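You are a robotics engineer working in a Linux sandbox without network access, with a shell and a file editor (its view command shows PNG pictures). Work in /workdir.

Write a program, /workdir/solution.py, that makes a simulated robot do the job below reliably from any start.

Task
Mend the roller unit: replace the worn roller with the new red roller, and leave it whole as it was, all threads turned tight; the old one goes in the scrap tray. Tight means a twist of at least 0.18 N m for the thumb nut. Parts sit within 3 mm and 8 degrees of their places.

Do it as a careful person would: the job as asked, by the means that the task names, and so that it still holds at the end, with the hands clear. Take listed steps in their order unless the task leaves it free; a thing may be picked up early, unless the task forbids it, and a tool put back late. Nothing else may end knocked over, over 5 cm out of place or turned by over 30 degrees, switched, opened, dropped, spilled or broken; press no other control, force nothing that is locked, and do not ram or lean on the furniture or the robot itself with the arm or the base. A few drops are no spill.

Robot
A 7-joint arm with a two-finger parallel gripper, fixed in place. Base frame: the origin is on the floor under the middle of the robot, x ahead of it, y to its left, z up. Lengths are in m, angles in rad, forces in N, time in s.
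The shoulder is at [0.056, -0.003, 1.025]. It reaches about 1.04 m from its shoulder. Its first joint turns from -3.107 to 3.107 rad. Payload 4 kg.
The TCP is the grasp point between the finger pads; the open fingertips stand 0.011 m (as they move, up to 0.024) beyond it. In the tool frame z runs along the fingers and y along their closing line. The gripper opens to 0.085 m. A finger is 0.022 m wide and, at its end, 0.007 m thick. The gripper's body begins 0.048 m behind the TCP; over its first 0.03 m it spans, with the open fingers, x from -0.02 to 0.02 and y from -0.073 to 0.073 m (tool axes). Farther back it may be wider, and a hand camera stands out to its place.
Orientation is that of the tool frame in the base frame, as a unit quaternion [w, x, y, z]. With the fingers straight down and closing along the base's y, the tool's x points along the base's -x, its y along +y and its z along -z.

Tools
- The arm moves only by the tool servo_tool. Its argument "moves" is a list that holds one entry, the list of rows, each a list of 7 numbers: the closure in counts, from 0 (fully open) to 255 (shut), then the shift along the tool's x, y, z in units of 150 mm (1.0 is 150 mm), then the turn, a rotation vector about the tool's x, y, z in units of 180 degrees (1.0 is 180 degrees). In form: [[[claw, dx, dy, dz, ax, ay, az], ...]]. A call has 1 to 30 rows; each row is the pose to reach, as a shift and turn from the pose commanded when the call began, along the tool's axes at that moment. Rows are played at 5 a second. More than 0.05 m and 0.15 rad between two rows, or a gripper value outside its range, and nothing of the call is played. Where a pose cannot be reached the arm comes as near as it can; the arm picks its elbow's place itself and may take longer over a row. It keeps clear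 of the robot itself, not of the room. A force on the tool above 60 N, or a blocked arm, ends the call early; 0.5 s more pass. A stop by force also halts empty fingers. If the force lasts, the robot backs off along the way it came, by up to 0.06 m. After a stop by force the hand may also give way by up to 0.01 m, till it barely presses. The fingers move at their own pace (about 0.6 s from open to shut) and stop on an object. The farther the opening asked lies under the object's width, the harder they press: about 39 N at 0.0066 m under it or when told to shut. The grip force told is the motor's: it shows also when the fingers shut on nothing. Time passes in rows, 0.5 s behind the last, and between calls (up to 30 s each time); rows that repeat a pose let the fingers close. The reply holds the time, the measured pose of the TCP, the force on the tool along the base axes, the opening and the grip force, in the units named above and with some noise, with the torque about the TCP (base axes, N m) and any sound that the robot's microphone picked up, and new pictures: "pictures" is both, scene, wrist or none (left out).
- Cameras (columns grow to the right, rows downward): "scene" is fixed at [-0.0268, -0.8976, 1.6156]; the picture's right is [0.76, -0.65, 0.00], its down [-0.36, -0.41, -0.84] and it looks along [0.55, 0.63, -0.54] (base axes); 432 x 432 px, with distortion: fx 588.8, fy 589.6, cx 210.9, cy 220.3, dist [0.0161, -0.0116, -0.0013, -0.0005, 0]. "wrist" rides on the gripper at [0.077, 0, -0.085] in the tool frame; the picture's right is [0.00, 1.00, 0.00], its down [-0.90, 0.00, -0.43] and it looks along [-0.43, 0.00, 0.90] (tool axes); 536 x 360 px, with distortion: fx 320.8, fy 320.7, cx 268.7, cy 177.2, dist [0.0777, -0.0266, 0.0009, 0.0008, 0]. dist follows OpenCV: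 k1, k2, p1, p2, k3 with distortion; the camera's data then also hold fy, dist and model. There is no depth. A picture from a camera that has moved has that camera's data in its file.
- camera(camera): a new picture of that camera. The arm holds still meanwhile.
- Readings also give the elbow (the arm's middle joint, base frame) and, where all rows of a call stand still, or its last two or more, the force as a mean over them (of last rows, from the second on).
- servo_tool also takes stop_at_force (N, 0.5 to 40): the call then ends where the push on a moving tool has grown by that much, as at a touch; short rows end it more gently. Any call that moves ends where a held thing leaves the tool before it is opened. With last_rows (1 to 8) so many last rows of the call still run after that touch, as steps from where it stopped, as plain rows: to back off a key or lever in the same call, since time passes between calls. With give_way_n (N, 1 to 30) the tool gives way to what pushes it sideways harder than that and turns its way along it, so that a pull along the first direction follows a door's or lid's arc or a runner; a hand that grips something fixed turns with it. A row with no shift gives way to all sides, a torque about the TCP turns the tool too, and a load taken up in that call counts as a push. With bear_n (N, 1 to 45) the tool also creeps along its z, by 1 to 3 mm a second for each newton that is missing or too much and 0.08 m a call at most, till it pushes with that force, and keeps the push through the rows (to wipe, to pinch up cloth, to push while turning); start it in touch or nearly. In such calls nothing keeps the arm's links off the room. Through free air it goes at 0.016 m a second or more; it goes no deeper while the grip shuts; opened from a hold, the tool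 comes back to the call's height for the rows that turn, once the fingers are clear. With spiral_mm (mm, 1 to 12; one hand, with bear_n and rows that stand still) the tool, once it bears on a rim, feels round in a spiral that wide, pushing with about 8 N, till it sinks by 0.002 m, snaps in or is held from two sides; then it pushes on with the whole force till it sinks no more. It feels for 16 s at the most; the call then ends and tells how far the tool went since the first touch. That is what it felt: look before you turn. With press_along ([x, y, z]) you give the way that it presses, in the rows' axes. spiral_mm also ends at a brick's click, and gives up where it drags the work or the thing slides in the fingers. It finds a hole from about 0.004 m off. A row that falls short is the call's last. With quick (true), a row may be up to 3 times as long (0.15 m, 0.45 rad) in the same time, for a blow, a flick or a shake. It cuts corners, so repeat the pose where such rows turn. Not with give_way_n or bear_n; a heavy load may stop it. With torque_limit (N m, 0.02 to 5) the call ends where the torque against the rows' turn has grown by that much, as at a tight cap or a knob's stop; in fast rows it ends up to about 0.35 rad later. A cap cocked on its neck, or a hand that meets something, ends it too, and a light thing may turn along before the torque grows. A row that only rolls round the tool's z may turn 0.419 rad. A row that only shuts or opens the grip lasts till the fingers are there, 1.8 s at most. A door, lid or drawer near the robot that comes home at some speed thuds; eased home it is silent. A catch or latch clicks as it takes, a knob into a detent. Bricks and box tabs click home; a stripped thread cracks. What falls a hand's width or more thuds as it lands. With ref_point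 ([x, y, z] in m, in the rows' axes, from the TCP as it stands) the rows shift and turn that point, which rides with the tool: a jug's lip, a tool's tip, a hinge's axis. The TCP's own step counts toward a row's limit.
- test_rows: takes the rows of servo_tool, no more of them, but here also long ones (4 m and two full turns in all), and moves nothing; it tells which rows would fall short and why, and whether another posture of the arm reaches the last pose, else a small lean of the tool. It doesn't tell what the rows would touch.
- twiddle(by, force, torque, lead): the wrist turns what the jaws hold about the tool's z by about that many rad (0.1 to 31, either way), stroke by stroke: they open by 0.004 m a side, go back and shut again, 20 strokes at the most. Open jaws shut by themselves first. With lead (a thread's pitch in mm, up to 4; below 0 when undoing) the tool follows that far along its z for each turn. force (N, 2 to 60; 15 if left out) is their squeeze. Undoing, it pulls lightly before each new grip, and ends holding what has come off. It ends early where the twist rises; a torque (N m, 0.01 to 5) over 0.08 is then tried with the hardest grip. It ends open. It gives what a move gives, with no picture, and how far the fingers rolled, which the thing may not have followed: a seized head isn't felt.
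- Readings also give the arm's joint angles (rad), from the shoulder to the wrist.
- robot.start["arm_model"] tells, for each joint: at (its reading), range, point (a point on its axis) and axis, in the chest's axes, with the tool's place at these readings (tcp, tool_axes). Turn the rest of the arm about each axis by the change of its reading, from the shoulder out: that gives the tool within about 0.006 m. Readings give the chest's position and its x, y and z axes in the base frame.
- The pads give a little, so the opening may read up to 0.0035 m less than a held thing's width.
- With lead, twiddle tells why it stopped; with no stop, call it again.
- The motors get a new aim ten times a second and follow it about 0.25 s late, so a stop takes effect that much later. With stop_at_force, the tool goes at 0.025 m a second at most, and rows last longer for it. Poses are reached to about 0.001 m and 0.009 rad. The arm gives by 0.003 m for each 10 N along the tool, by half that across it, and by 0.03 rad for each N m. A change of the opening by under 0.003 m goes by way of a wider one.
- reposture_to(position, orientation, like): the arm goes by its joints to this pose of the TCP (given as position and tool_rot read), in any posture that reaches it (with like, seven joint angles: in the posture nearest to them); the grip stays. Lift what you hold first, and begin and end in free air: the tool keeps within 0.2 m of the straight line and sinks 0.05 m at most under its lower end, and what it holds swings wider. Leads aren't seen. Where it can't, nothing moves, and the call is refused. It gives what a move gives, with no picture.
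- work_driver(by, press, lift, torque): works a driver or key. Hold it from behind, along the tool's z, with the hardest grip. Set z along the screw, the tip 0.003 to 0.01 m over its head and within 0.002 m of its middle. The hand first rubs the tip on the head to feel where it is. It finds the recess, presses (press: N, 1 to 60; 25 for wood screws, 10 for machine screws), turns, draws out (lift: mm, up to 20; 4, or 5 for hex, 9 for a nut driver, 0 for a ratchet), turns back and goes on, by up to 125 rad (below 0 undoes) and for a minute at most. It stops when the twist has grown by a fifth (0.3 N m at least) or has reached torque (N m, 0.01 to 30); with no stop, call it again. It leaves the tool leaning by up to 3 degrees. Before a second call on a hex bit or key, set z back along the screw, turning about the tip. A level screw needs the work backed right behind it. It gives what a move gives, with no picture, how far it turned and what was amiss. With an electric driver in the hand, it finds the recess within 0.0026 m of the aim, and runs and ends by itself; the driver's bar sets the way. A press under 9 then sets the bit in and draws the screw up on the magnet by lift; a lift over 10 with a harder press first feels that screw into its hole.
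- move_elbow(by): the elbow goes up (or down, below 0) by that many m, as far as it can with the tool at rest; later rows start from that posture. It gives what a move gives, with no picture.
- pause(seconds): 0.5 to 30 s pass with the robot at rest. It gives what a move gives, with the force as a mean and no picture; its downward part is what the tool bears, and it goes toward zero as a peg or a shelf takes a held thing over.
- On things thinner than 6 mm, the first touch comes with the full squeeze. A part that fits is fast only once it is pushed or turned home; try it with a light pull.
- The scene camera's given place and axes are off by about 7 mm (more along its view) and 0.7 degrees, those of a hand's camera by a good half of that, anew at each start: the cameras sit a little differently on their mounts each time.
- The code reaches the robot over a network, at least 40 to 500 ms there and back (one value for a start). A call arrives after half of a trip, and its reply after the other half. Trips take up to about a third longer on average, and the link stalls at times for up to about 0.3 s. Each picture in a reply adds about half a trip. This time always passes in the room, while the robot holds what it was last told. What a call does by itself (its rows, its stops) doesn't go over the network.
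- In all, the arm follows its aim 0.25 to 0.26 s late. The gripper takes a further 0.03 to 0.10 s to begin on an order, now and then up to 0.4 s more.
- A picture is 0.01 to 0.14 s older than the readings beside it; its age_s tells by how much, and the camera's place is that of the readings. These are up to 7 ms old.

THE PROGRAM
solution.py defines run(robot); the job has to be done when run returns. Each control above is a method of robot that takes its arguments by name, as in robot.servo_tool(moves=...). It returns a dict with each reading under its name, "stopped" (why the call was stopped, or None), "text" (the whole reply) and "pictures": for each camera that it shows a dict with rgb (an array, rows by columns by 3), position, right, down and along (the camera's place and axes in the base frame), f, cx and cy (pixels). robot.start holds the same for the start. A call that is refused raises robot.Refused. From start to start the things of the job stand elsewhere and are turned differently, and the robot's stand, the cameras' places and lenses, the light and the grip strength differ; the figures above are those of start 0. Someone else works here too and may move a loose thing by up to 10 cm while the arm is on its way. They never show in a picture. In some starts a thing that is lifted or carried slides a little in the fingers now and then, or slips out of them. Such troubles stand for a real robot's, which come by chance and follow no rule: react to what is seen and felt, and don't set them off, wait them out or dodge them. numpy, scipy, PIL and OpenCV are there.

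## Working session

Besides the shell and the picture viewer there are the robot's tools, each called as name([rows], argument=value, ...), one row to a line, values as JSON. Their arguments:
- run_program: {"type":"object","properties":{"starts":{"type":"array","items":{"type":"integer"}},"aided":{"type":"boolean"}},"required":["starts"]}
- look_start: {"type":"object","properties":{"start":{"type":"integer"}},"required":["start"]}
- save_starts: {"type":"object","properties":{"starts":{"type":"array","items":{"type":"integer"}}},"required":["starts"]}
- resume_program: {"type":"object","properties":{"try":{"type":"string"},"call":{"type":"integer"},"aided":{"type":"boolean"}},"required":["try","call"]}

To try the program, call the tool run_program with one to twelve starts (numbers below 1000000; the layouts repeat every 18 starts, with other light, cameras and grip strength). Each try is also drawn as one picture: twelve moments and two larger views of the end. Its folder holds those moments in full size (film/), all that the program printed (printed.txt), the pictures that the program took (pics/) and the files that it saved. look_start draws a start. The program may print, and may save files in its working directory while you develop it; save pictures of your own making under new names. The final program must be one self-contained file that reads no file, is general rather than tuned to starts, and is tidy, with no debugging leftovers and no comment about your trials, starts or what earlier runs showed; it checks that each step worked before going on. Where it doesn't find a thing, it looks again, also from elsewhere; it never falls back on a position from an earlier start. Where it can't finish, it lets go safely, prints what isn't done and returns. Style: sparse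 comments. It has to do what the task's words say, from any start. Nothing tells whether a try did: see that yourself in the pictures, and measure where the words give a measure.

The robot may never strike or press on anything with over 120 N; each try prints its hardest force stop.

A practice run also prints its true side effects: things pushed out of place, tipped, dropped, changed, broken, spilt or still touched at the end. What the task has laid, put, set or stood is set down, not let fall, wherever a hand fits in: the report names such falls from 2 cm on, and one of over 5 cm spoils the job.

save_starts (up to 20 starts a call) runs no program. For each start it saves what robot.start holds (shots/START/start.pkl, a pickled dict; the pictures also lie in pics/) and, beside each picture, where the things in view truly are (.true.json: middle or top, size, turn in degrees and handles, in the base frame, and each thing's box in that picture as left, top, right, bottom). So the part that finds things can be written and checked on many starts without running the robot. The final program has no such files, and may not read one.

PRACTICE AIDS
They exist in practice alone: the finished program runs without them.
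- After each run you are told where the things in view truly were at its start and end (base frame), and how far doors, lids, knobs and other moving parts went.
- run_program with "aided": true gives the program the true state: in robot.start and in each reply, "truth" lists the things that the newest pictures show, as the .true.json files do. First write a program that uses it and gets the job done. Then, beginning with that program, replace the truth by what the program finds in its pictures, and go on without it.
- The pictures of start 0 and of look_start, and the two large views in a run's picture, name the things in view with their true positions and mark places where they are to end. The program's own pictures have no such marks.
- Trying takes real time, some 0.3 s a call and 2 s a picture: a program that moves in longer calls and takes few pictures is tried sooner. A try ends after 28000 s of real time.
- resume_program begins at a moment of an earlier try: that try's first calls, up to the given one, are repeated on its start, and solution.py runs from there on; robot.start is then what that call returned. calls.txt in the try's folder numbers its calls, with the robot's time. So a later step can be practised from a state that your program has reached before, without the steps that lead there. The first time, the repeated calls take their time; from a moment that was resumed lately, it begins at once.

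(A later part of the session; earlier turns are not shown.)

View /tmp/m_scene0.png

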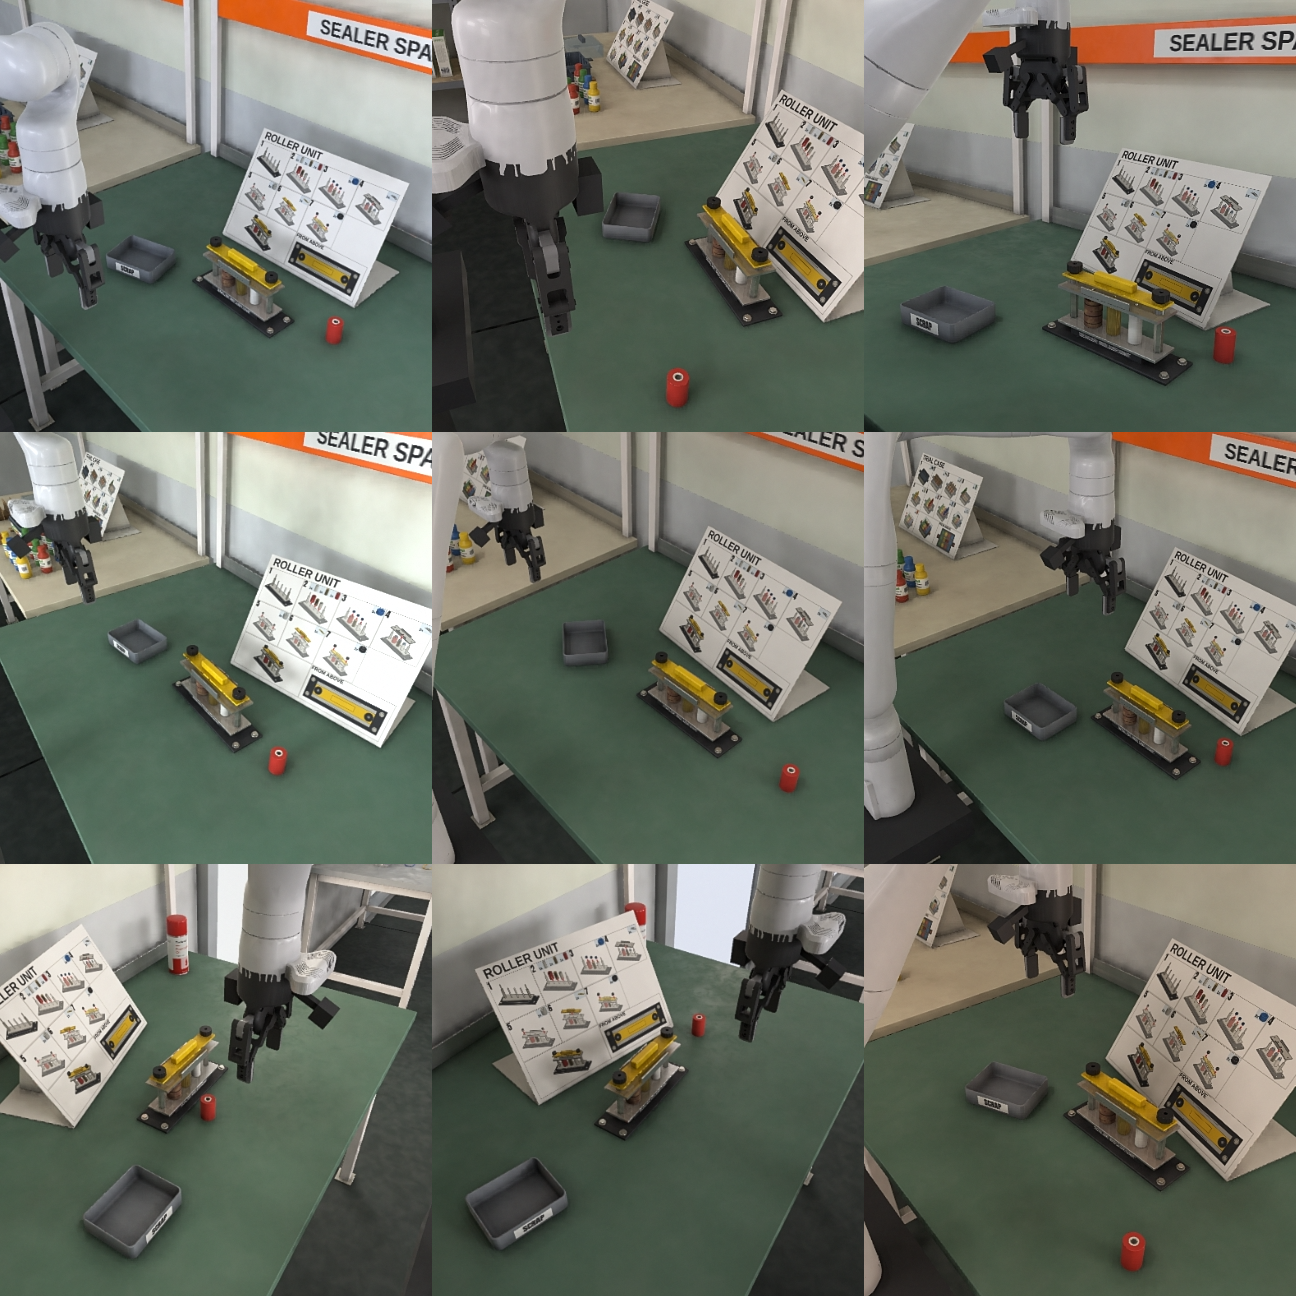

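View /tmp/m_wrist0.png

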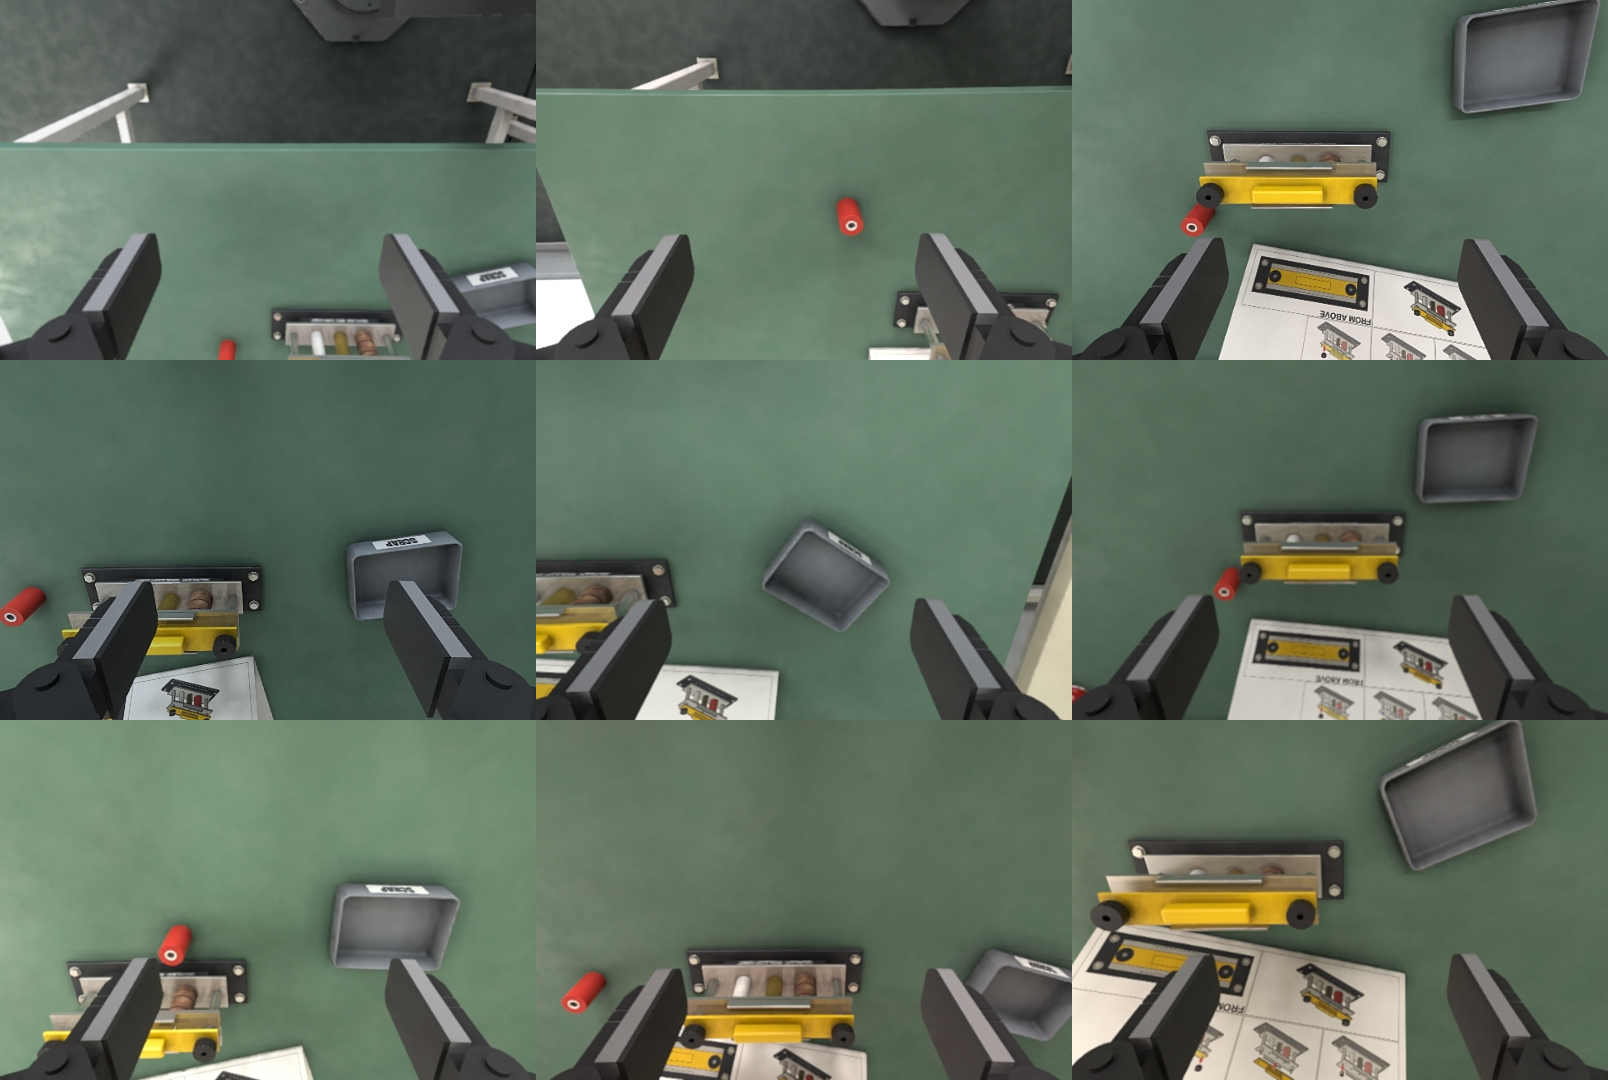

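View /tmp/m_scene1.png

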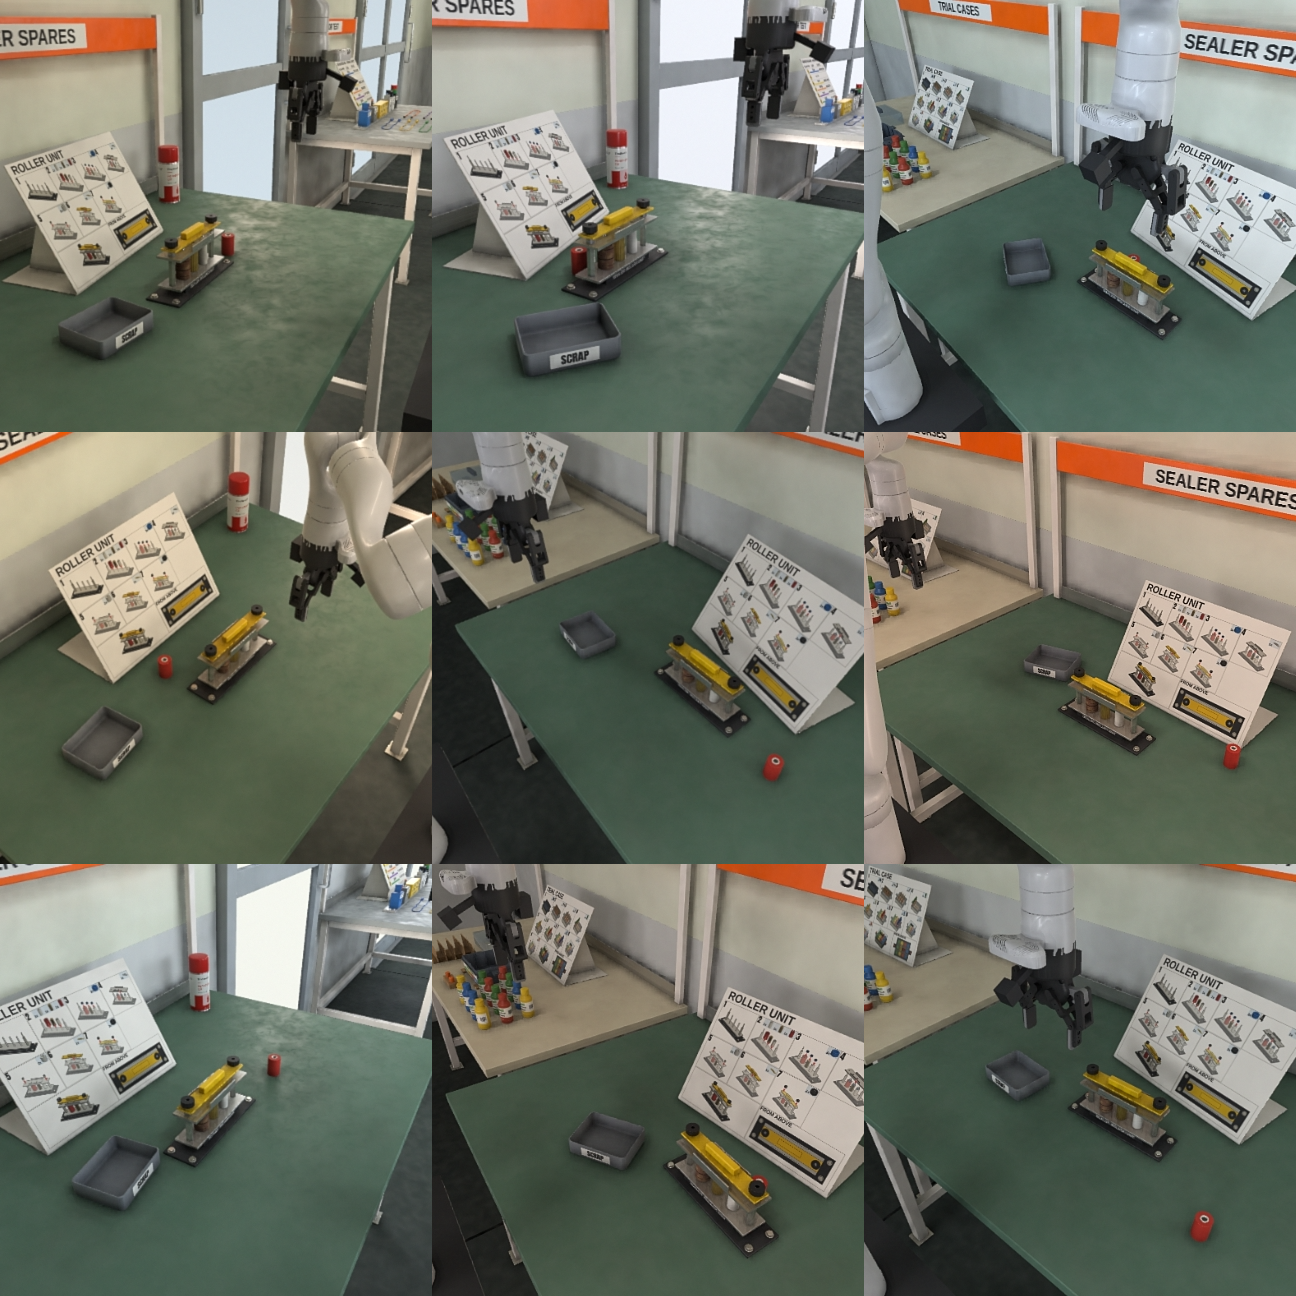

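View /tmp/m_wrist1.png

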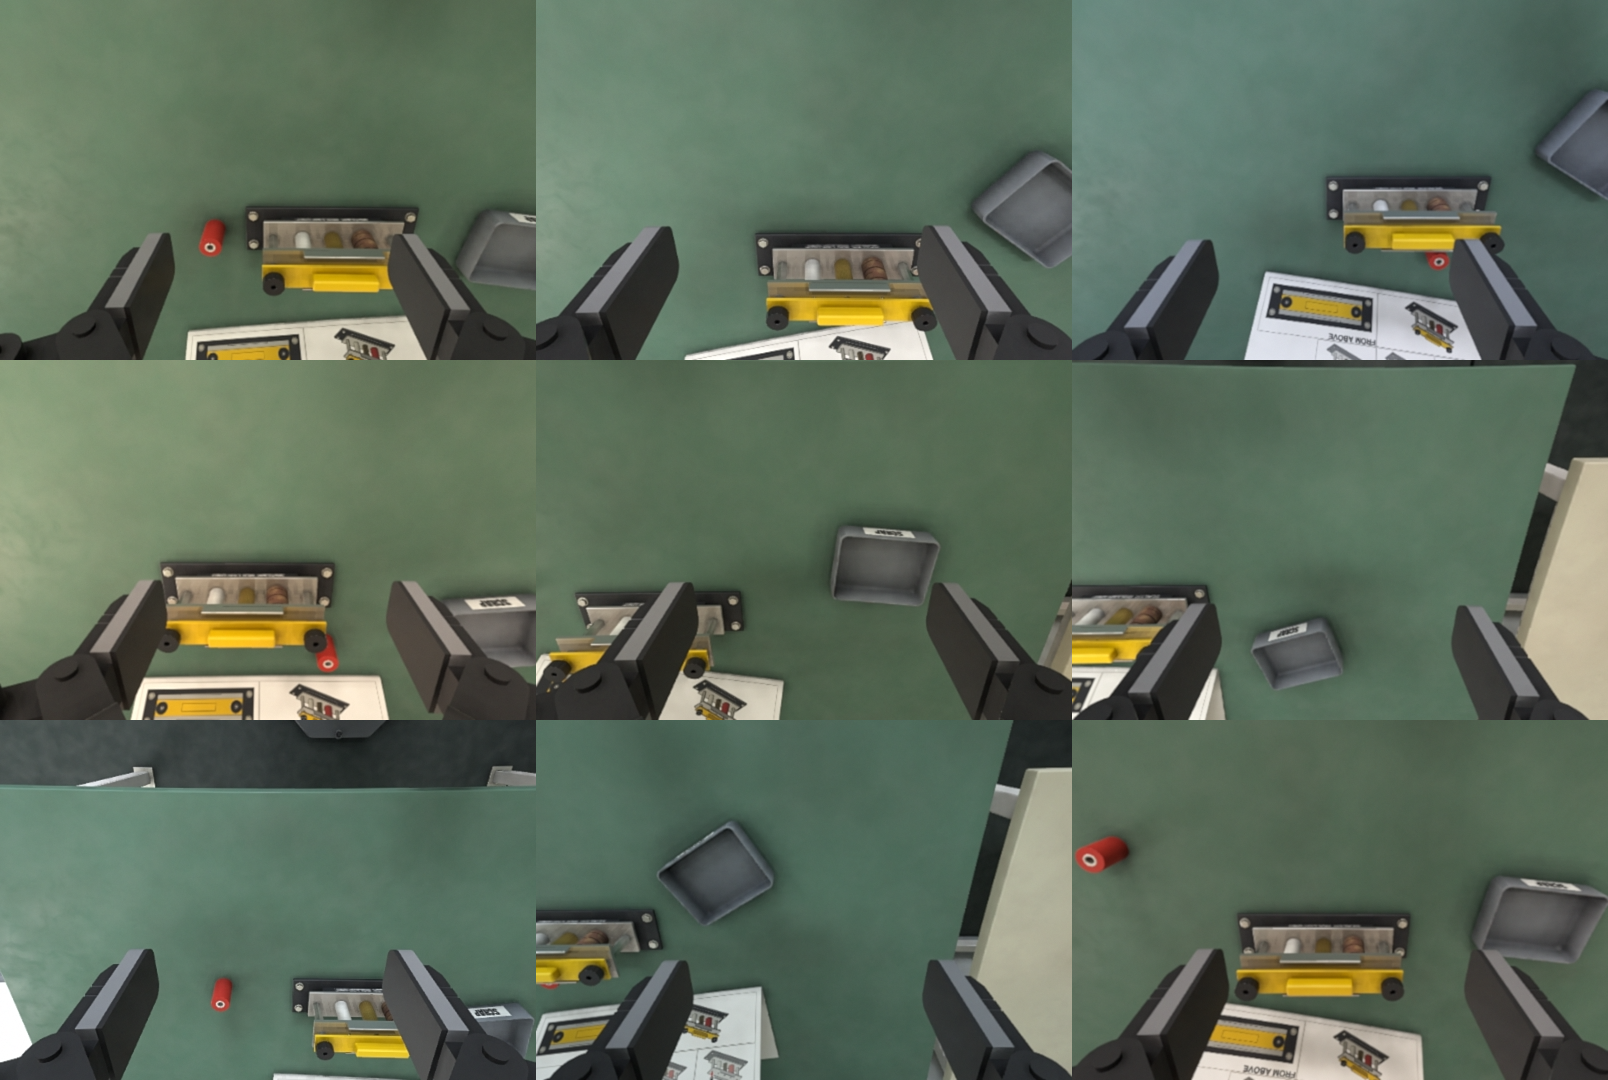

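```bash
cd /workdir; python3 -c "
import pickle, json
for i in range(18):
    d=pickle.load(open(f'shots/{i}/start.pkl','rb'))
    print(i,d['position'],d['tool_rot'],d['chest position'],d['joint angles'], d['pictures']['scene']['position'], d['pictures']['wrist']['f'],d['pictures']['wrist']['position']-d['position'])
    seen={}
    for c in ['scene','wrist']:
        for t in json.load(open(f'shots/{i}/pics/000_{c}.true.json'))['things']:
            seen[(t['name'],tuple(t.get('centre',t.get('top'))))]=t
    for k,t in seen.items():
        if t['name'] in ('knurled roller','guide roller'): continue
        print('    ',k,t['size'],t['yaw'])
"
```

```text
0 [0.2462, -0.2844, 1.1123] [0.0, 0.0, 1.0, 0.0] [-0.0, -0.0001, 1.0247] [-0.949, 0.061, 0.049, 1.581, -0.003, 1.497, -2.143] [-0.0268 -0.8976  1.6156] 320.8 [-7.59e-02  1.00e-04  8.48e-02]
     ('red roller', (0.772, -0.369, 0.765)) [0.032, 0.031, 0.05] 7.0
     ('top plate', (0.71, -0.15, 0.834)) [0.204, 0.056, 0.017] -90.0
     ('finger guard', (0.71, -0.15, 0.855)) [0.204, 0.034, 0.02] -90.0
     ('thumb nut', (0.71, -0.062, 0.857)) [0.028, 0.027, 0.017] -90.0
     ('thumb nut', (0.71, -0.238, 0.857)) [0.028, 0.027, 0.017] -90.0
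     ('worn roller', (0.71, -0.106, 0.791)) [0.032, 0.031, 0.05] -90.0
     ('unit scrap', (0.617, 0.114, 0.744)) [0.134, 0.104] -71.0
1 [0.2878, -0.3359, 1.0658] [0.0, 0.0, 1.0, 0.0] [-0.0, 0.0001, 1.0247] [-0.977, 0.232, 0.003, 1.527, 0.0, 1.382, -2.161] [ 0.2593 -0.6965  1.3765] 320.8 [-0.0761 -0.0003  0.0842]
     ('red roller', (0.456, -0.273, 0.765)) [0.032, 0.031, 0.05] 166.0
     ('top plate', (0.66, -0.05, 0.834)) [0.204, 0.056, 0.017] -90.0
     ('finger guard', (0.66, -0.05, 0.855)) [0.204, 0.034, 0.02] -90.0
     ('spacer sleeve', (0.66, -0.138, 0.838)) [0.016, 0.015, 0.014] -90.0
     ('thumb nut', (0.66, 0.038, 0.857)) [0.028, 0.027, 0.017] -90.0
     ('thumb nut', (0.66, -0.138, 0.857)) [0.028, 0.027, 0.017] -90.0
     ('worn roller', (0.66, -0.006, 0.791)) [0.032, 0.031, 0.05] -90.0
     ('unit scrap', (0.539, 0.19, 0.744)) [0.134, 0.104] -119.0
2 [0.4597, 0.0113, 1.0996] [0.0, 0.0, 1.0, 0.0] [0.0002, 0.0001, 1.0249] [2.243, -0.684, 1.429, 1.48, 0.686, 1.73, 2.419] [-0.0782 -0.5372  1.1931] 320.8 [-0.0777 -0.0005  0.0845]
     ('red roller', (0.651, -0.205, 0.765)) [0.032, 0.031, 0.05] 111.0
     ('top plate', (0.56, -0.05, 0.834)) [0.204, 0.056, 0.017] -90.0
     ('finger guard', (0.56, -0.05, 0.855)) [0.204, 0.034, 0.02] -90.0
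     ('spacer sleeve', (0.56, 0.038, 0.838)) [0.016, 0.015, 0.014] -90.0
     ('spacer sleeve', (0.56, -0.138, 0.838)) [0.016, 0.015, 0.014] -90.0
     ('thumb nut', (0.56, 0.038, 0.857)) [0.028, 0.027, 0.017] -90.0
     ('thumb nut', (0.56, -0.138, 0.857)) [0.028, 0.027, 0.017] -90.0
     ('worn roller', (0.56, -0.006, 0.791)) [0.032, 0.031, 0.05] -90.0
     ('unit scrap', (0.423, 0.223, 0.744)) [0.134, 0.104] -83.0
     ('scrap tray', (0.423, 0.223, 0.759)) [0.14, 0.11, 0.038] -83.0
3 [0.451, 0.0905, 1.0642] [0.0, 0.0, 1.0, 0.0] [-0.0001, -0.0001, 1.0249] [-0.557, 0.44, -1.176, 1.52, 0.407, 1.454, 2.508] [ 0.2606 -0.5991  1.4389] 320.8 [-0.0778  0.0005  0.0846]
     ('red roller', (0.669, -0.258, 0.765)) [0.032, 0.031, 0.05] 137.0
     ('top plate', (0.66, -0.05, 0.834)) [0.204, 0.056, 0.017] -90.0
     ('finger guard', (0.66, -0.05, 0.855)) [0.204, 0.034, 0.02] -90.0
     ('thumb nut', (0.66, 0.038, 0.857)) [0.028, 0.027, 0.017] -90.0
     ('thumb nut', (0.66, -0.138, 0.857)) [0.028, 0.027, 0.017] -90.0
     ('worn roller', (0.66, -0.006, 0.791)) [0.032, 0.031, 0.05] -90.0
     ('unit scrap', (0.627, 0.278, 0.744)) [0.134, 0.104] -81.0
     ('scrap tray', (0.627, 0.278, 0.759)) [0.14, 0.11, 0.038] -81.0
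4 [0.4747, 0.2647, 1.0607] [0.0, 0.0, 1.0, 0.0] [0.0, -0.0002, 1.0248] [0.368, 0.464, -0.332, 1.234, 0.148, 1.466, 2.459] [-0.0437 -0.6874  1.6899] 320.8 [-0.0778  0.0004  0.0844]
     ('red roller', (0.672, -0.32, 0.765)) [0.032, 0.031, 0.05] -159.0
     ('top plate', (0.66, -0.05, 0.834)) [0.204, 0.056, 0.017] -90.0
     ('finger guard', (0.66, -0.05, 0.855)) [0.204, 0.034, 0.02] -90.0
     ('thumb nut', (0.66, 0.038, 0.857)) [0.028, 0.027, 0.017] -90.0
     ('thumb nut', (0.66, -0.138, 0.857)) [0.028, 0.027, 0.017] -90.0
     ('worn roller', (0.66, -0.006, 0.791)) [0.032, 0.031, 0.05] -90.0
     ('unit scrap', (0.639, 0.3, 0.744)) [0.134, 0.104] -125.0
     ('scrap tray', (0.639, 0.3, 0.759)) [0.14, 0.11, 0.038] -125.0
5 [0.4171, -0.1771, 1.1314] [0.0, 0.0, 1.0, 0.0] [0.0001, 0.0001, 1.0247] [-0.075, 0.208, 0.506, 1.37, -0.099, 1.588, -2.569] [-0.1859 -0.8517  1.6111] 320.8 [-0.0774  0.0008  0.0845]
     ('red roller', (0.639, -0.355, 0.765)) [0.032, 0.031, 0.05] 155.0
     ('top plate', (0.56, -0.2, 0.834)) [0.204, 0.056, 0.017] -90.0
     ('finger guard', (0.56, -0.2, 0.855)) [0.204, 0.034, 0.02] -90.0
     ('thumb nut', (0.56, -0.112, 0.857)) [0.028, 0.027, 0.017] -90.0
     ('thumb nut', (0.56, -0.288, 0.857)) [0.028, 0.027, 0.017] -90.0
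     ('worn roller', (0.56, -0.156, 0.791)) [0.032, 0.031, 0.05] -90.0
     ('unit scrap', (0.436, 0.008, 0.744)) [0.134, 0.104] -87.0
     ('scrap tray', (0.436, 0.008, 0.759)) [0.14, 0.11, 0.038] -87.0
6 [0.4594, 0.0166, 1.0434] [0.0, 0.0, 1.0, 0.0] [-0.0001, -0.0001, 1.0248] [-0.773, 0.492, -1.25, 1.576, 0.471, 1.415, 2.627] [0.2361 0.5262 1.4504] 320.8 [-0.0755 -0.0002  0.0846]
     ('red roller', (0.626, -0.112, 0.765)) [0.032, 0.031, 0.05] -83.0
     ('top plate', (0.71, -0.15, 0.834)) [0.204, 0.056, 0.017] -90.0
     ('finger guard', (0.71, -0.15, 0.855)) [0.204, 0.034, 0.02] -90.0
     ('spacer sleeve', (0.71, -0.062, 0.838)) [0.016, 0.015, 0.014] -90.0
     ('spacer sleeve', (0.71, -0.238, 0.838)) [0.016, 0.015, 0.014] -90.0
     ('thumb nut', (0.71, -0.062, 0.857)) [0.028, 0.027, 0.017] -90.0
     ('thumb nut', (0.71, -0.238, 0.857)) [0.028, 0.027, 0.017] -90.0
     ('worn roller', (0.71, -0.106, 0.791)) [0.032, 0.031, 0.05] -90.0
     ('unit scrap', (0.602, 0.171, 0.744)) [0.134, 0.104] -91.0
     ('scrap tray', (0.602, 0.171, 0.759)) [0.14, 0.11, 0.038] -91.0
7 [0.4761, 0.042, 1.0571] [0.001, 0.0, 1.0, 0.0] [-0.0, -0.0001, 1.0248] [-0.691, 0.593, -1.36, 1.485, 0.579, 1.525, 2.484] [0.284  0.645  1.4714] 320.8 [-0.0776 -0.0009  0.0842]
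     ('red roller', (0.725, -0.272, 0.765)) [0.032, 0.031, 0.05] -75.0
     ('top plate', (0.71, 0.0, 0.834)) [0.204, 0.056, 0.017] -90.0
     ('finger guard', (0.71, 0.0, 0.855)) [0.204, 0.034, 0.02] -90.0
     ('spacer sleeve', (0.71, 0.088, 0.838)) [0.016, 0.015, 0.014] -90.0
     ('spacer sleeve', (0.71, -0.088, 0.838)) [0.016, 0.015, 0.014] -90.0
     ('thumb nut', (0.71, 0.088, 0.857)) [0.028, 0.027, 0.017] -90.0
     ('thumb nut', (0.71, -0.088, 0.857)) [0.028, 0.027, 0.017] -90.0
     ('worn roller', (0.71, 0.044, 0.791)) [0.032, 0.031, 0.05] -90.0
     ('unit scrap', (0.737, 0.358, 0.744)) [0.134, 0.104] -107.0
8 [0.4911, 0.0736, 1.0451] [0.0, 0.0, 1.0, 0.0] [0.0, 0.0001, 1.0247] [-0.532, 0.562, -1.178, 1.454, 0.517, 1.466, 2.498] [ 0.0418 -0.5137  1.3951] 320.8 [-0.0776 -0.0006  0.0845]
     ('red roller', (0.388, -0.241, 0.765)) [0.032, 0.031, 0.05] 24.0
     ('top plate', (0.56, -0.05, 0.834)) [0.204, 0.056, 0.017] -90.0
     ('finger guard', (0.56, -0.05, 0.855)) [0.204, 0.034, 0.02] -90.0
     ('thumb nut', (0.56, 0.038, 0.857)) [0.028, 0.027, 0.017] -90.0
     ('thumb nut', (0.56, -0.138, 0.857)) [0.028, 0.027, 0.017] -90.0
     ('worn roller', (0.56, -0.006, 0.791)) [0.032, 0.031, 0.05] -90.0
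     ('unit scrap', (0.472, 0.202, 0.744)) [0.134, 0.104] -66.0
     ('scrap tray', (0.472, 0.202, 0.759)) [0.14, 0.11, 0.038] -66.0
     ('roller unit leaflet', (0.767, -0.056, 0.873)) [0.42, 0.193, 0.265] -104.0
9 [0.4505, -0.1392, 1.0719] [0.0, 0.0, 1.0, 0.0] [0.0, 0.0001, 1.0248] [0.056, 0.264, 0.536, 1.497, -0.134, 1.417, -2.655] [0.0771 1.0008 1.2837] 320.8 [-0.0758  0.      0.0844]
     ('red roller', (0.66, -0.228, 0.765)) [0.032, 0.031, 0.05] -143.0
     ('top plate', (0.66, -0.05, 0.834)) [0.204, 0.056, 0.017] -90.0
     ('finger guard', (0.66, -0.05, 0.855)) [0.204, 0.034, 0.02] -90.0
     ('spacer sleeve', (0.66, 0.038, 0.838)) [0.016, 0.015, 0.014] -90.0
     ('thumb nut', (0.66, 0.038, 0.857)) [0.028, 0.027, 0.017] -90.0
     ('thumb nut', (0.66, -0.138, 0.857)) [0.028, 0.027, 0.017] -90.0
     ('worn roller', (0.66, -0.006, 0.791)) [0.032, 0.031, 0.05] -90.0
     ('unit scrap', (0.683, 0.231, 0.744)) [0.134, 0.104] -98.0
10 [0.4566, -0.0559, 1.0613] [0.001, -0.001, 1.0, 0.0] [-0.0, 0.0002, 1.0249] [0.813, 0.583, 1.602, 1.585, -0.583, 1.576, -2.347] [0.1677 0.7545 1.1791] 320.8 [-0.0779 -0.001   0.0844]
     ('red roller', (0.77, 0.051, 0.765)) [0.032, 0.031, 0.05] -84.0
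     ('top plate', (0.71, 0.0, 0.834)) [0.204, 0.056, 0.017] -90.0
     ('finger guard', (0.71, 0.0, 0.855)) [0.204, 0.034, 0.02] -90.0
     ('spacer sleeve', (0.71, 0.088, 0.838)) [0.016, 0.015, 0.014] -90.0
     ('spacer sleeve', (0.71, -0.088, 0.838)) [0.016, 0.015, 0.014] -90.0
     ('thumb nut', (0.71, 0.088, 0.857)) [0.028, 0.027, 0.017] -90.0
     ('thumb nut', (0.71, -0.088, 0.857)) [0.028, 0.027, 0.017] -90.0
     ('worn roller', (0.71, 0.044, 0.791)) [0.032, 0.031, 0.05] -90.0
     ('unit scrap', (0.62, 0.264, 0.744)) [0.134, 0.104] -127.0
11 [0.3795, -0.2601, 1.1213] [0.0, 0.0, 1.0, 0.0] [-0.0, 0.0, 1.0249] [-0.339, 0.239, 0.469, 1.361, -0.106, 1.566, -2.344] [-0.0023 -0.5313  1.4141] 320.8 [-0.0775 -0.0008  0.0842]
     ('red roller', (0.65, -0.098, 0.765)) [0.032, 0.031, 0.05] 138.0
     ('top plate', (0.56, -0.15, 0.834)) [0.204, 0.056, 0.017] -90.0
     ('finger guard', (0.56, -0.15, 0.855)) [0.204, 0.034, 0.02] -90.0
     ('thumb nut', (0.56, -0.062, 0.857)) [0.028, 0.027, 0.017] -90.0
     ('thumb nut', (0.56, -0.238, 0.857)) [0.028, 0.027, 0.017] -90.0
     ('worn roller', (0.56, -0.106, 0.791)) [0.032, 0.031, 0.05] -90.0
     ('unit scrap', (0.468, 0.118, 0.744)) [0.134, 0.104] -121.0
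12 [0.4556, -0.0638, 1.068] [0.001, -0.001, 1.0, 0.0] [-0.0, 0.0, 1.0249] [0.794, 0.571, 1.599, 1.567, -0.571, 1.588, -2.342] [0.0769 0.7195 1.7702] 320.8 [-0.0762 -0.0005  0.0844]
     ('red roller', (0.771, 0.023, 0.765)) [0.032, 0.031, 0.05] 121.0
     ('top plate', (0.66, -0.1, 0.834)) [0.204, 0.056, 0.017] -90.0
     ('finger guard', (0.66, -0.1, 0.855)) [0.204, 0.034, 0.02] -90.0
     ('thumb nut', (0.66, -0.012, 0.857)) [0.028, 0.027, 0.017] -90.0
     ('thumb nut', (0.66, -0.188, 0.857)) [0.028, 0.027, 0.017] -90.0
     ('worn roller', (0.66, -0.056, 0.791)) [0.032, 0.031, 0.05] -90.0
     ('unit scrap', (0.729, 0.267, 0.744)) [0.134, 0.104] -84.0
13 [0.4385, 0.1865, 1.094] [0.0, 0.0, 1.0, 0.0] [-0.0, 0.0001, 1.0249] [0.0, 0.326, -0.654, 1.381, 0.197, 1.499, 2.499] [ 0.1917 -0.4671  1.4986] 320.8 [-0.0783 -0.0002  0.0842]
     ('red roller', (0.673, -0.295, 0.765)) [0.032, 0.031, 0.05] 159.0
     ('top plate', (0.71, -0.05, 0.834)) [0.204, 0.056, 0.017] -90.0
     ('finger guard', (0.71, -0.05, 0.855)) [0.204, 0.034, 0.02] -90.0
     ('spacer sleeve', (0.71, 0.038, 0.838)) [0.016, 0.015, 0.014] -90.0
     ('thumb nut', (0.71, 0.038, 0.857)) [0.028, 0.027, 0.017] -90.0
     ('thumb nut', (0.71, -0.138, 0.857)) [0.028, 0.027, 0.017] -90.0
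     ('worn roller', (0.71, -0.006, 0.791)) [0.032, 0.031, 0.05] -90.0
     ('unit scrap', (0.612, 0.299, 0.744)) [0.134, 0.104] -95.0
     ('scrap tray', (0.612, 0.299, 0.759)) [0.14, 0.11, 0.038] -95.0
14 [0.3848, 0.3098, 1.125] [0.0, 0.0, 1.0, 0.0] [-0.0001, 0.0001, 1.0248] [0.766, 0.325, 0.01, 1.21, -0.003, 1.606, 2.388] [-0.1776 -0.7243  1.6042] 320.8 [-0.0763  0.0007  0.0844]
     ('red roller', (0.743, -0.356, 0.765)) [0.032, 0.031, 0.05] -101.0
     ('top plate', (0.66, -0.05, 0.834)) [0.204, 0.056, 0.017] -90.0
     ('finger guard', (0.66, -0.05, 0.855)) [0.204, 0.034, 0.02] -90.0
     ('thumb nut', (0.66, 0.038, 0.857)) [0.028, 0.027, 0.017] -90.0
     ('thumb nut', (0.66, -0.138, 0.857)) [0.028, 0.027, 0.017] -90.0
     ('worn roller', (0.66, -0.006, 0.791)) [0.032, 0.031, 0.05] -90.0
     ('unit scrap', (0.759, 0.233, 0.744)) [0.134, 0.104] -72.0
15 [0.3022, -0.2244, 1.1247] [0.0, 0.0, 1.0, 0.0] [-0.0002, -0.0002, 1.0248] [-0.686, 0.037, 0.07, 1.571, -0.002, 1.534, -2.386] [0.2526 0.5886 1.371 ] 320.8 [-0.0764  0.0006  0.0843]
     ('red roller', (0.636, -0.308, 0.765)) [0.032, 0.031, 0.05] -60.0
     ('top plate', (0.66, -0.05, 0.834)) [0.204, 0.056, 0.017] -90.0
     ('finger guard', (0.66, -0.05, 0.855)) [0.204, 0.034, 0.02] -90.0
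     ('spacer sleeve', (0.66, -0.138, 0.838)) [0.016, 0.015, 0.014] -90.0
     ('thumb nut', (0.66, 0.038, 0.857)) [0.028, 0.027, 0.017] -90.0
     ('thumb nut', (0.66, -0.138, 0.857)) [0.028, 0.027, 0.017] -90.0
     ('worn roller', (0.66, -0.006, 0.791)) [0.032, 0.031, 0.05] -90.0
     ('unit scrap', (0.73, 0.177, 0.744)) [0.134, 0.104] -82.0
16 [0.3963, 0.2329, 1.1404] [0.0, 0.0, 1.0, 0.0] [0.0, -0.0001, 1.0247] [0.485, 0.234, -0.157, 1.292, 0.037, 1.618, 2.503] [ 0.1806 -0.5565  1.4532] 320.8 [-0.0763 -0.0013  0.0842]
     ('red roller', (0.677, -0.191, 0.765)) [0.032, 0.031, 0.05] -125.0
     ('top plate', (0.61, -0.15, 0.834)) [0.204, 0.056, 0.017] -90.0
     ('finger guard', (0.61, -0.15, 0.855)) [0.204, 0.034, 0.02] -90.0
     ('spacer sleeve', (0.61, -0.062, 0.838)) [0.016, 0.015, 0.014] -90.0
     ('thumb nut', (0.61, -0.062, 0.857)) [0.028, 0.027, 0.017] -90.0
     ('thumb nut', (0.61, -0.238, 0.857)) [0.028, 0.027, 0.017] -90.0
     ('worn roller', (0.61, -0.106, 0.791)) [0.032, 0.031, 0.05] -90.0
     ('unit scrap', (0.502, 0.099, 0.744)) [0.134, 0.104] -58.0
     ('scrap tray', (0.502, 0.099, 0.759)) [0.14, 0.11, 0.038] -58.0
17 [0.4618, -0.0732, 1.0848] [0.0, -0.001, 1.0, 0.0] [0.0001, 0.0, 1.0248] [0.202, 0.241, 0.508, 1.482, -0.117, 1.45, -2.833] [ 0.0355 -0.4688  1.4553] 320.8 [-0.0776  0.0011  0.0843]
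     ('red roller', (0.522, -0.375, 0.765)) [0.032, 0.031, 0.05] -32.0
     ('top plate', (0.66, -0.1, 0.834)) [0.204, 0.056, 0.017] -90.0
     ('finger guard', (0.66, -0.1, 0.855)) [0.204, 0.034, 0.02] -90.0
     ('thumb nut', (0.66, -0.012, 0.857)) [0.028, 0.027, 0.017] -90.0
     ('thumb nut', (0.66, -0.188, 0.857)) [0.028, 0.027, 0.017] -90.0
     ('worn roller', (0.66, -0.056, 0.791)) [0.032, 0.031, 0.05] -90.0
     ('unit scrap', (0.62, 0.2, 0.744)) [0.134, 0.104] -97.0
```

```bash
mkdir -p /workdir/dev && cd /workdir/dev && cat > base.py <<'EOF'
import numpy as np, cv2, pickle
from scipy.spatial.transform import Rotation as Rot

def quat_R(q):
    return Rot.from_quat([q[1], q[2], q[3], q[0]]).as_matrix()

def down(yaw=0.0, pitch=0.0):
    """yaw about base z; pitch>0 tips the fingers away from the camera side."""
    return Rot.from_euler('z', yaw).as_matrix() @ Rot.from_euler('y', -pitch).as_matrix() @ np.diag([-1., 1., -1.])

class Arm:
    def __init__(s, robot):
        s.r = robot; s.claw = 0; s.take(robot.start); s.n = 0
    def take(s, rep):
        s.rep = rep; s.p = np.array(rep['position'], float); s.R = quat_R(rep['tool_rot'])
        s.F = np.array(rep['contact_force']); s.gap = rep['finger_gap']
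        return rep
    def log(s, tag=''):
        r = s.rep
        print(tag, 't', r['clock'], 'p', r['position'], 'q', r['tool_rot'], 'F', r['contact_force'], 'M', r['moment'], 'gap', r['finger_gap'], r['grasp_force'], 'stop', r['stopped'], 'j', r['joint angles'])
    def rows(s, p, R, step=0.04, astep=0.14):
        d = s.R.T @ (np.array(p) - s.p); rv = Rot.from_matrix(s.R.T @ R).as_rotvec()
        n = int(max(1, np.ceil(np.linalg.norm(d) / step), np.ceil(np.linalg.norm(rv) / astep)))
        return [[s.claw, *(d * k / n / 0.15), *(rv * k / n / np.pi)] for k in range(1, n + 1)]
    def go(s, p, R=None, step=0.04, hold=0, **kw):
        R = s.R if R is None else R
        while True:
            rows = s.rows(p, R, step)
            last = len(rows) + hold <= 30
            rows = rows + [rows[-1]] * hold if last else rows[:25]
            s.take(s.r.servo_tool(moves=[[[float(x) for x in r] for r in rows]], **kw))
            if last or s.rep['stopped']: return s.rep
    def grip(s, claw, **kw):
        s.claw = claw
        return s.take(s.r.servo_tool(moves=[[[claw, 0, 0, 0, 0, 0, 0]] * 2], **kw))
    def pic(s, name=None, cam='wrist'):
        rep = s.r.camera(camera=cam)
        P = rep['pictures'][cam]
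        if name:
            pickle.dump(dict(P=P, p=s.p, R=s.R, truth=rep.get('truth')), open(name + '.pkl', 'wb'))
        return P
    def cam_at(s, target, R, dist):
        ax = R @ np.array([-0.43, 0, 0.903])
        return np.array(target) - ax * dist - R @ np.array([0.077, 0, -0.085])
EOF
cat > e1.py <<'EOF'
def run(robot):
    a = Arm(robot)
    T = {t['name']: t for t in robot.start['truth']['things']} if isinstance(robot.start['truth'], dict) else {t['name']: t for t in robot.start['truth']}
    print(robot.start['truth'])
    c = np.array(T['top plate']['centre'])
    print([m for m in dir(robot) if not m.startswith('_')])
    # leaflet
    for k, (dy, dz) in enumerate([(0.09, 0.08), (-0.09, 0.08), (0.0, 0.03)]):
        R = down(0, np.radians(15))
        tgt = np.array([0.78, -0.056 + dy, 0.86 + dz])
        a.go(a.cam_at(tgt, R, 0.24 if k < 2 else 0.34), R); a.log('leaf'); a.pic('leaf%d' % k)
    R = down(0, 0)
    a.go([c[0], c[1], 1.0], R); a.log()
    for k, dy in enumerate([0.088, 0, -0.088]):
        a.go([c[0], c[1] + dy, 0.90], R); a.log('top'); a.pic('top%d' % k)
    a.go([c[0] - 0.1, c[1], 0.95], R)
    R = down(0, np.radians(40))
    for k, dy in enumerate([0.07, 0, -0.07]):
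        a.go(a.cam_at(c + [0, dy, -0.01], R, 0.2), R); a.log('side'); a.pic('side%d' % k)
    print(a.rep['text'])
EOF
cat base.py e1.py > ../solution.py
```

```text
(no output)
```

run_program(starts=[8], aided=true)

```text
start 8: the program ran to its end; ended at 17 s after 20 calls; force stops 0; side effects: none; picture: runs/002_start8/film.png
truly, at the start (base frame, m): red roller middle [0.388, -0.241, 0.765], turned 24.0 degrees; knurled roller middle [0.56, -0.05, 0.791], turned -90.0 degrees; guide roller middle [0.56, -0.094, 0.791], turned -90.0 degrees; top plate middle [0.56, -0.05, 0.834], turned -90.0 degrees; finger guard middle [0.56, -0.05, 0.855], turned -90.0 degrees; thumb nut middle [0.56, 0.038, 0.857], turned -90.0 degrees; thumb nut middle [0.56, -0.138, 0.857], turned -90.0 degrees; worn roller middle [0.56, -0.006, 0.791], turned -90.0 degrees; unit scrap top [0.472, 0.202, 0.744], turned -66.0 degrees; scrap tray middle [0.472, 0.202, 0.759], turned -66.0 degrees; roller unit leaflet middle [0.767, -0.056, 0.873], turned -104.0 degrees
truly, at the end (base frame, m): red roller middle [0.388, -0.241, 0.765], turned 24.0 degrees; knurled roller middle [0.56, -0.05, 0.791], turned -90.0 degrees; guide roller middle [0.56, -0.094, 0.791], turned -90.0 degrees; top plate middle [0.56, -0.05, 0.834], turned -90.0 degrees; finger guard middle [0.56, -0.05, 0.855], turned -90.0 degrees; spacer sleeve middle [0.56, 0.038, 0.838], turned -90.0 degrees; spacer sleeve middle [0.56, -0.138, 0.838], turned -90.0 degrees; thumb nut middle [0.56, 0.038, 0.857], turned -90.0 degrees; thumb nut middle [0.56, -0.138, 0.857], turned -90.0 degrees; worn roller middle [0.56, -0.006, 0.791], turned -90.0 degrees; unit scrap top [0.472, 0.202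, 0.744], turned -66.0 degrees; roller unit leaflet middle [0.767, -0.056, 0.873], turned -104.0 degrees; scrap tray middle [0.472, 0.202, 0.759], turned -66.0 degrees
_z': [0.74, 0.778]}, {'name': 'roller unit leaflet', 'centre': [0.767, -0.056, 0.873], 'size': [0.42, 0.193, 0.265], 'yaw': -104.0, 'tilt': 0, 'foot_top_z': [0.74, 1.005]}]
['Refused', 'start']
leaf t 2.0 p [0.7206, 0.0333, 1.0601] q [0.128, -0.001, 0.992, 0.0] F [-0.4, -1.1, 0.6] M [0.02, -0.02, 0.01] gap 0.0851 0.0 stop None j [-0.271, 0.846, -0.991, 0.82, 0.785, 1.485, 2.751]
leaf t 3.7 p [0.7198, -0.1457, 1.0621] q [0.132, 0.0, 0.991, 0.003] F [0.6, 1.2, -0.6] M [-0.04, -0.02, -0.05] gap 0.0851 0.1 stop None j [-0.548, 0.899, -1.049, 0.726, 0.78, 1.515, 3.063]
leaf t 5.0 p [0.6554, -0.0562, 1.0843] q [0.133, 0.0, 0.991, -0.005] F [-0.2, 0.1, 0.3] M [-0.01, 0.0, -0.01] gap 0.0851 0.1 stop None j [-0.586, 0.703, -1.087, 1.079, 0.705, 1.417, 2.824]
 t 6.5 p [0.561, -0.0488, 1.0008] q [-0.001, 0.001, 1.0, 0.001] F [0.6, 0.0, -0.1] M [0.03, 0.01, -0.03] gap 0.0851 0.1 stop None j [-0.653, 0.733, -1.098, 1.319, 0.641, 1.461, 2.742]
top t 7.9 p [0.5597, 0.0385, 0.9003] q [-0.003, 0.001, 1.0, 0.0] F [0.2, -0.7, 0.8] M [-0.03, 0.03, 0.01] gap 0.0851 0.1 stop None j [-0.468, 0.822, -1.005, 1.506, 0.717, 1.218, 2.492]
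top t 9.2 p [0.5594, -0.0498, 0.9003] q [0.005, 0.0, 1.0, 0.003] F [0.6, -0.7, 0.0] M [0.01, 0.0, -0.01] gap 0.0851 0.1 stop None j [-0.658, 0.824, -1.021, 1.518, 0.728, 1.204, 2.662]
top t 10.5 p [0.5609, -0.1378, 0.8998] q [-0.003, -0.002, 1.0, 0.0] F [-0.1, 0.6, -0.2] M [-0.05, 0.01, 0.01] gap 0.0851 0.2 stop None j [-0.794, 0.869, -1.028, 1.435, 0.756, 1.267, 2.841]
side t 14.8 p [0.4922, 0.0203, 0.8914] q [0.338, 0.0, 0.941, 0.0] F [-0.1, -0.5, 0.1] M [0.01, 0.0, -0.01] gap 0.0851 0.1 stop None j [-0.714, 0.565, -1.08, 2.457, 2.138, 0.675, 1.011]
side t 15.9 p [0.491, -0.0503, 0.8907] q [0.344, 0.001, 0.939, 0.0] F [0.0, -0.1, -0.2] M [0.01, -0.01, 0.0] gap 0.0851 0.0 stop None j [-1.009, 0.583, -1.08, 2.459, 2.328, 0.532, 1.086]
side t 17.0 p [0.4916, -0.1211, 0.8913] q [0.343, 0.001, 0.939, 0.0] F [-0.8, -1.0, 0.7] M [0.06, 0.04, 0.02] gap 0.0851 0.0 stop None j [-1.241, 0.599, -1.04, 2.386, 2.443, 0.337, 1.21]
clock: 17.0
position: [0.4916, -0.1211, 0.8913]
tool_rot: [0.343, 0.001, 0.939, 0.0]
contact_force: [-0.8, -1.0, 0.7]
moment: [0.06, 0.04, 0.02]
finger_gap: 0.0851
grasp_force: 0.0
joint angles: [-1.241, 0.599, -1.04, 2.386, 2.443, 0.337, 1.21]
elbow: [0.1273, -0.2247, 1.3762]
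joints allow a turn about the tool's z of: [5.061, -2.443]
chest position: [0.0, 0.0001, 1.0247]
chest axes: [[1.0, 0.0, 0.0], [0.0, 1.0, 0.0], [0.0, 0.0, 1.0]]
```

```bash
cd /workdir; ls -R runs/002_start8; cat runs/002_start8/calls.txt; cat > dev/mont.py <<'EOF'
import sys, pickle, cv2, numpy as np
def load(f):
    if f.endswith('.pkl'):
        return pickle.load(open(f,'rb'))['P']['rgb'][:,:,::-1]
    return cv2.imread(f)
out, cols, sc = sys.argv[1], int(sys.argv[2]), float(sys.argv[3])
ims=[cv2.resize(load(f),None,fx=sc,fy=sc,interpolation=cv2.INTER_CUBIC) for f in sys.argv[4:]]
h=max(i.shape[0] for i in ims); w=max(i.shape[1] for i in ims)
rows=-(-len(ims)//cols)
M=np.zeros((rows*h,cols*w,3),np.uint8)
for k,i in enumerate(ims):
    i=i.copy(); cv2.putText(i,sys.argv[4+k].split('/')[-1][:-4],(4,14),0,0.5,(255,0,255),1)
    M[(k//cols)*h:(k//cols)*h+i.shape[0],(k%cols)*w:(k%cols)*w+i.shape[1]]=i
cv2.imwrite(out,M)
EOF
```

```text
runs/002_start8:
calls.txt
film
film.png
leaf0.pkl
leaf1.pkl
leaf2.pkl
pics
printed.txt
side0.pkl
side1.pkl
side2.pkl
solution.py
top0.pkl
top1.pkl
top2.pkl

runs/002_start8/film:
00_0s.png
01_0s.png
02_5s.png
03_5s.png
04_5s.png
05_10s.png
06_10s.png
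07_16s.png
08_16s.png
09_16s.png
10_17s.png
11_17s.png

runs/002_start8/pics:
000_scene.json
000_scene.png
000_wrist.json
000_wrist.png
002_wrist.json
002_wrist.png
004_wrist.json
004_wrist.png
006_wrist.json
006_wrist.png
010_wrist.json
010_wrist.png
012_wrist.json
012_wrist.png
015_wrist.json
015_wrist.png
018_wrist.json
018_wrist.png
021_wrist.json
021_wrist.png
023_wrist.json
023_wrist.png
1 2.0 s servo_tool
2 2.0 s camera
3 3.7 s servo_tool
4 3.8 s camera
5 5.0 s servo_tool
6 5.1 s camera
7 6.5 s servo_tool
8 7.9 s servo_tool
9 7.9 s camera
10 9.2 s servo_tool
11 9.2 s camera
12 10.5 s servo_tool
13 10.5 s camera
14 12.1 s servo_tool
15 14.8 s servo_tool
16 14.8 s camera
17 15.9 s servo_tool
18 15.9 s camera
19 17.0 s servo_tool
20 17.0 s camera
```

```bash
cd /workdir; R=runs/002_start8; python3 -c "
import pickle,cv2,numpy as np
ims=[cv2.resize(pickle.load(open('$R/leaf%d.pkl'%k,'rb'))['P']['rgb'][::-1,::-1,::-1],None,fx=2,fy=2,interpolation=cv2.INTER_CUBIC) for k in range(3)]
cv2.imwrite('/tmp/a.png',np.vstack(ims))"; python3 dev/mont.py /tmp/b.png 2 1.7 $R/top?.pkl $R/side?.pkl
```

```text
(no output)
```

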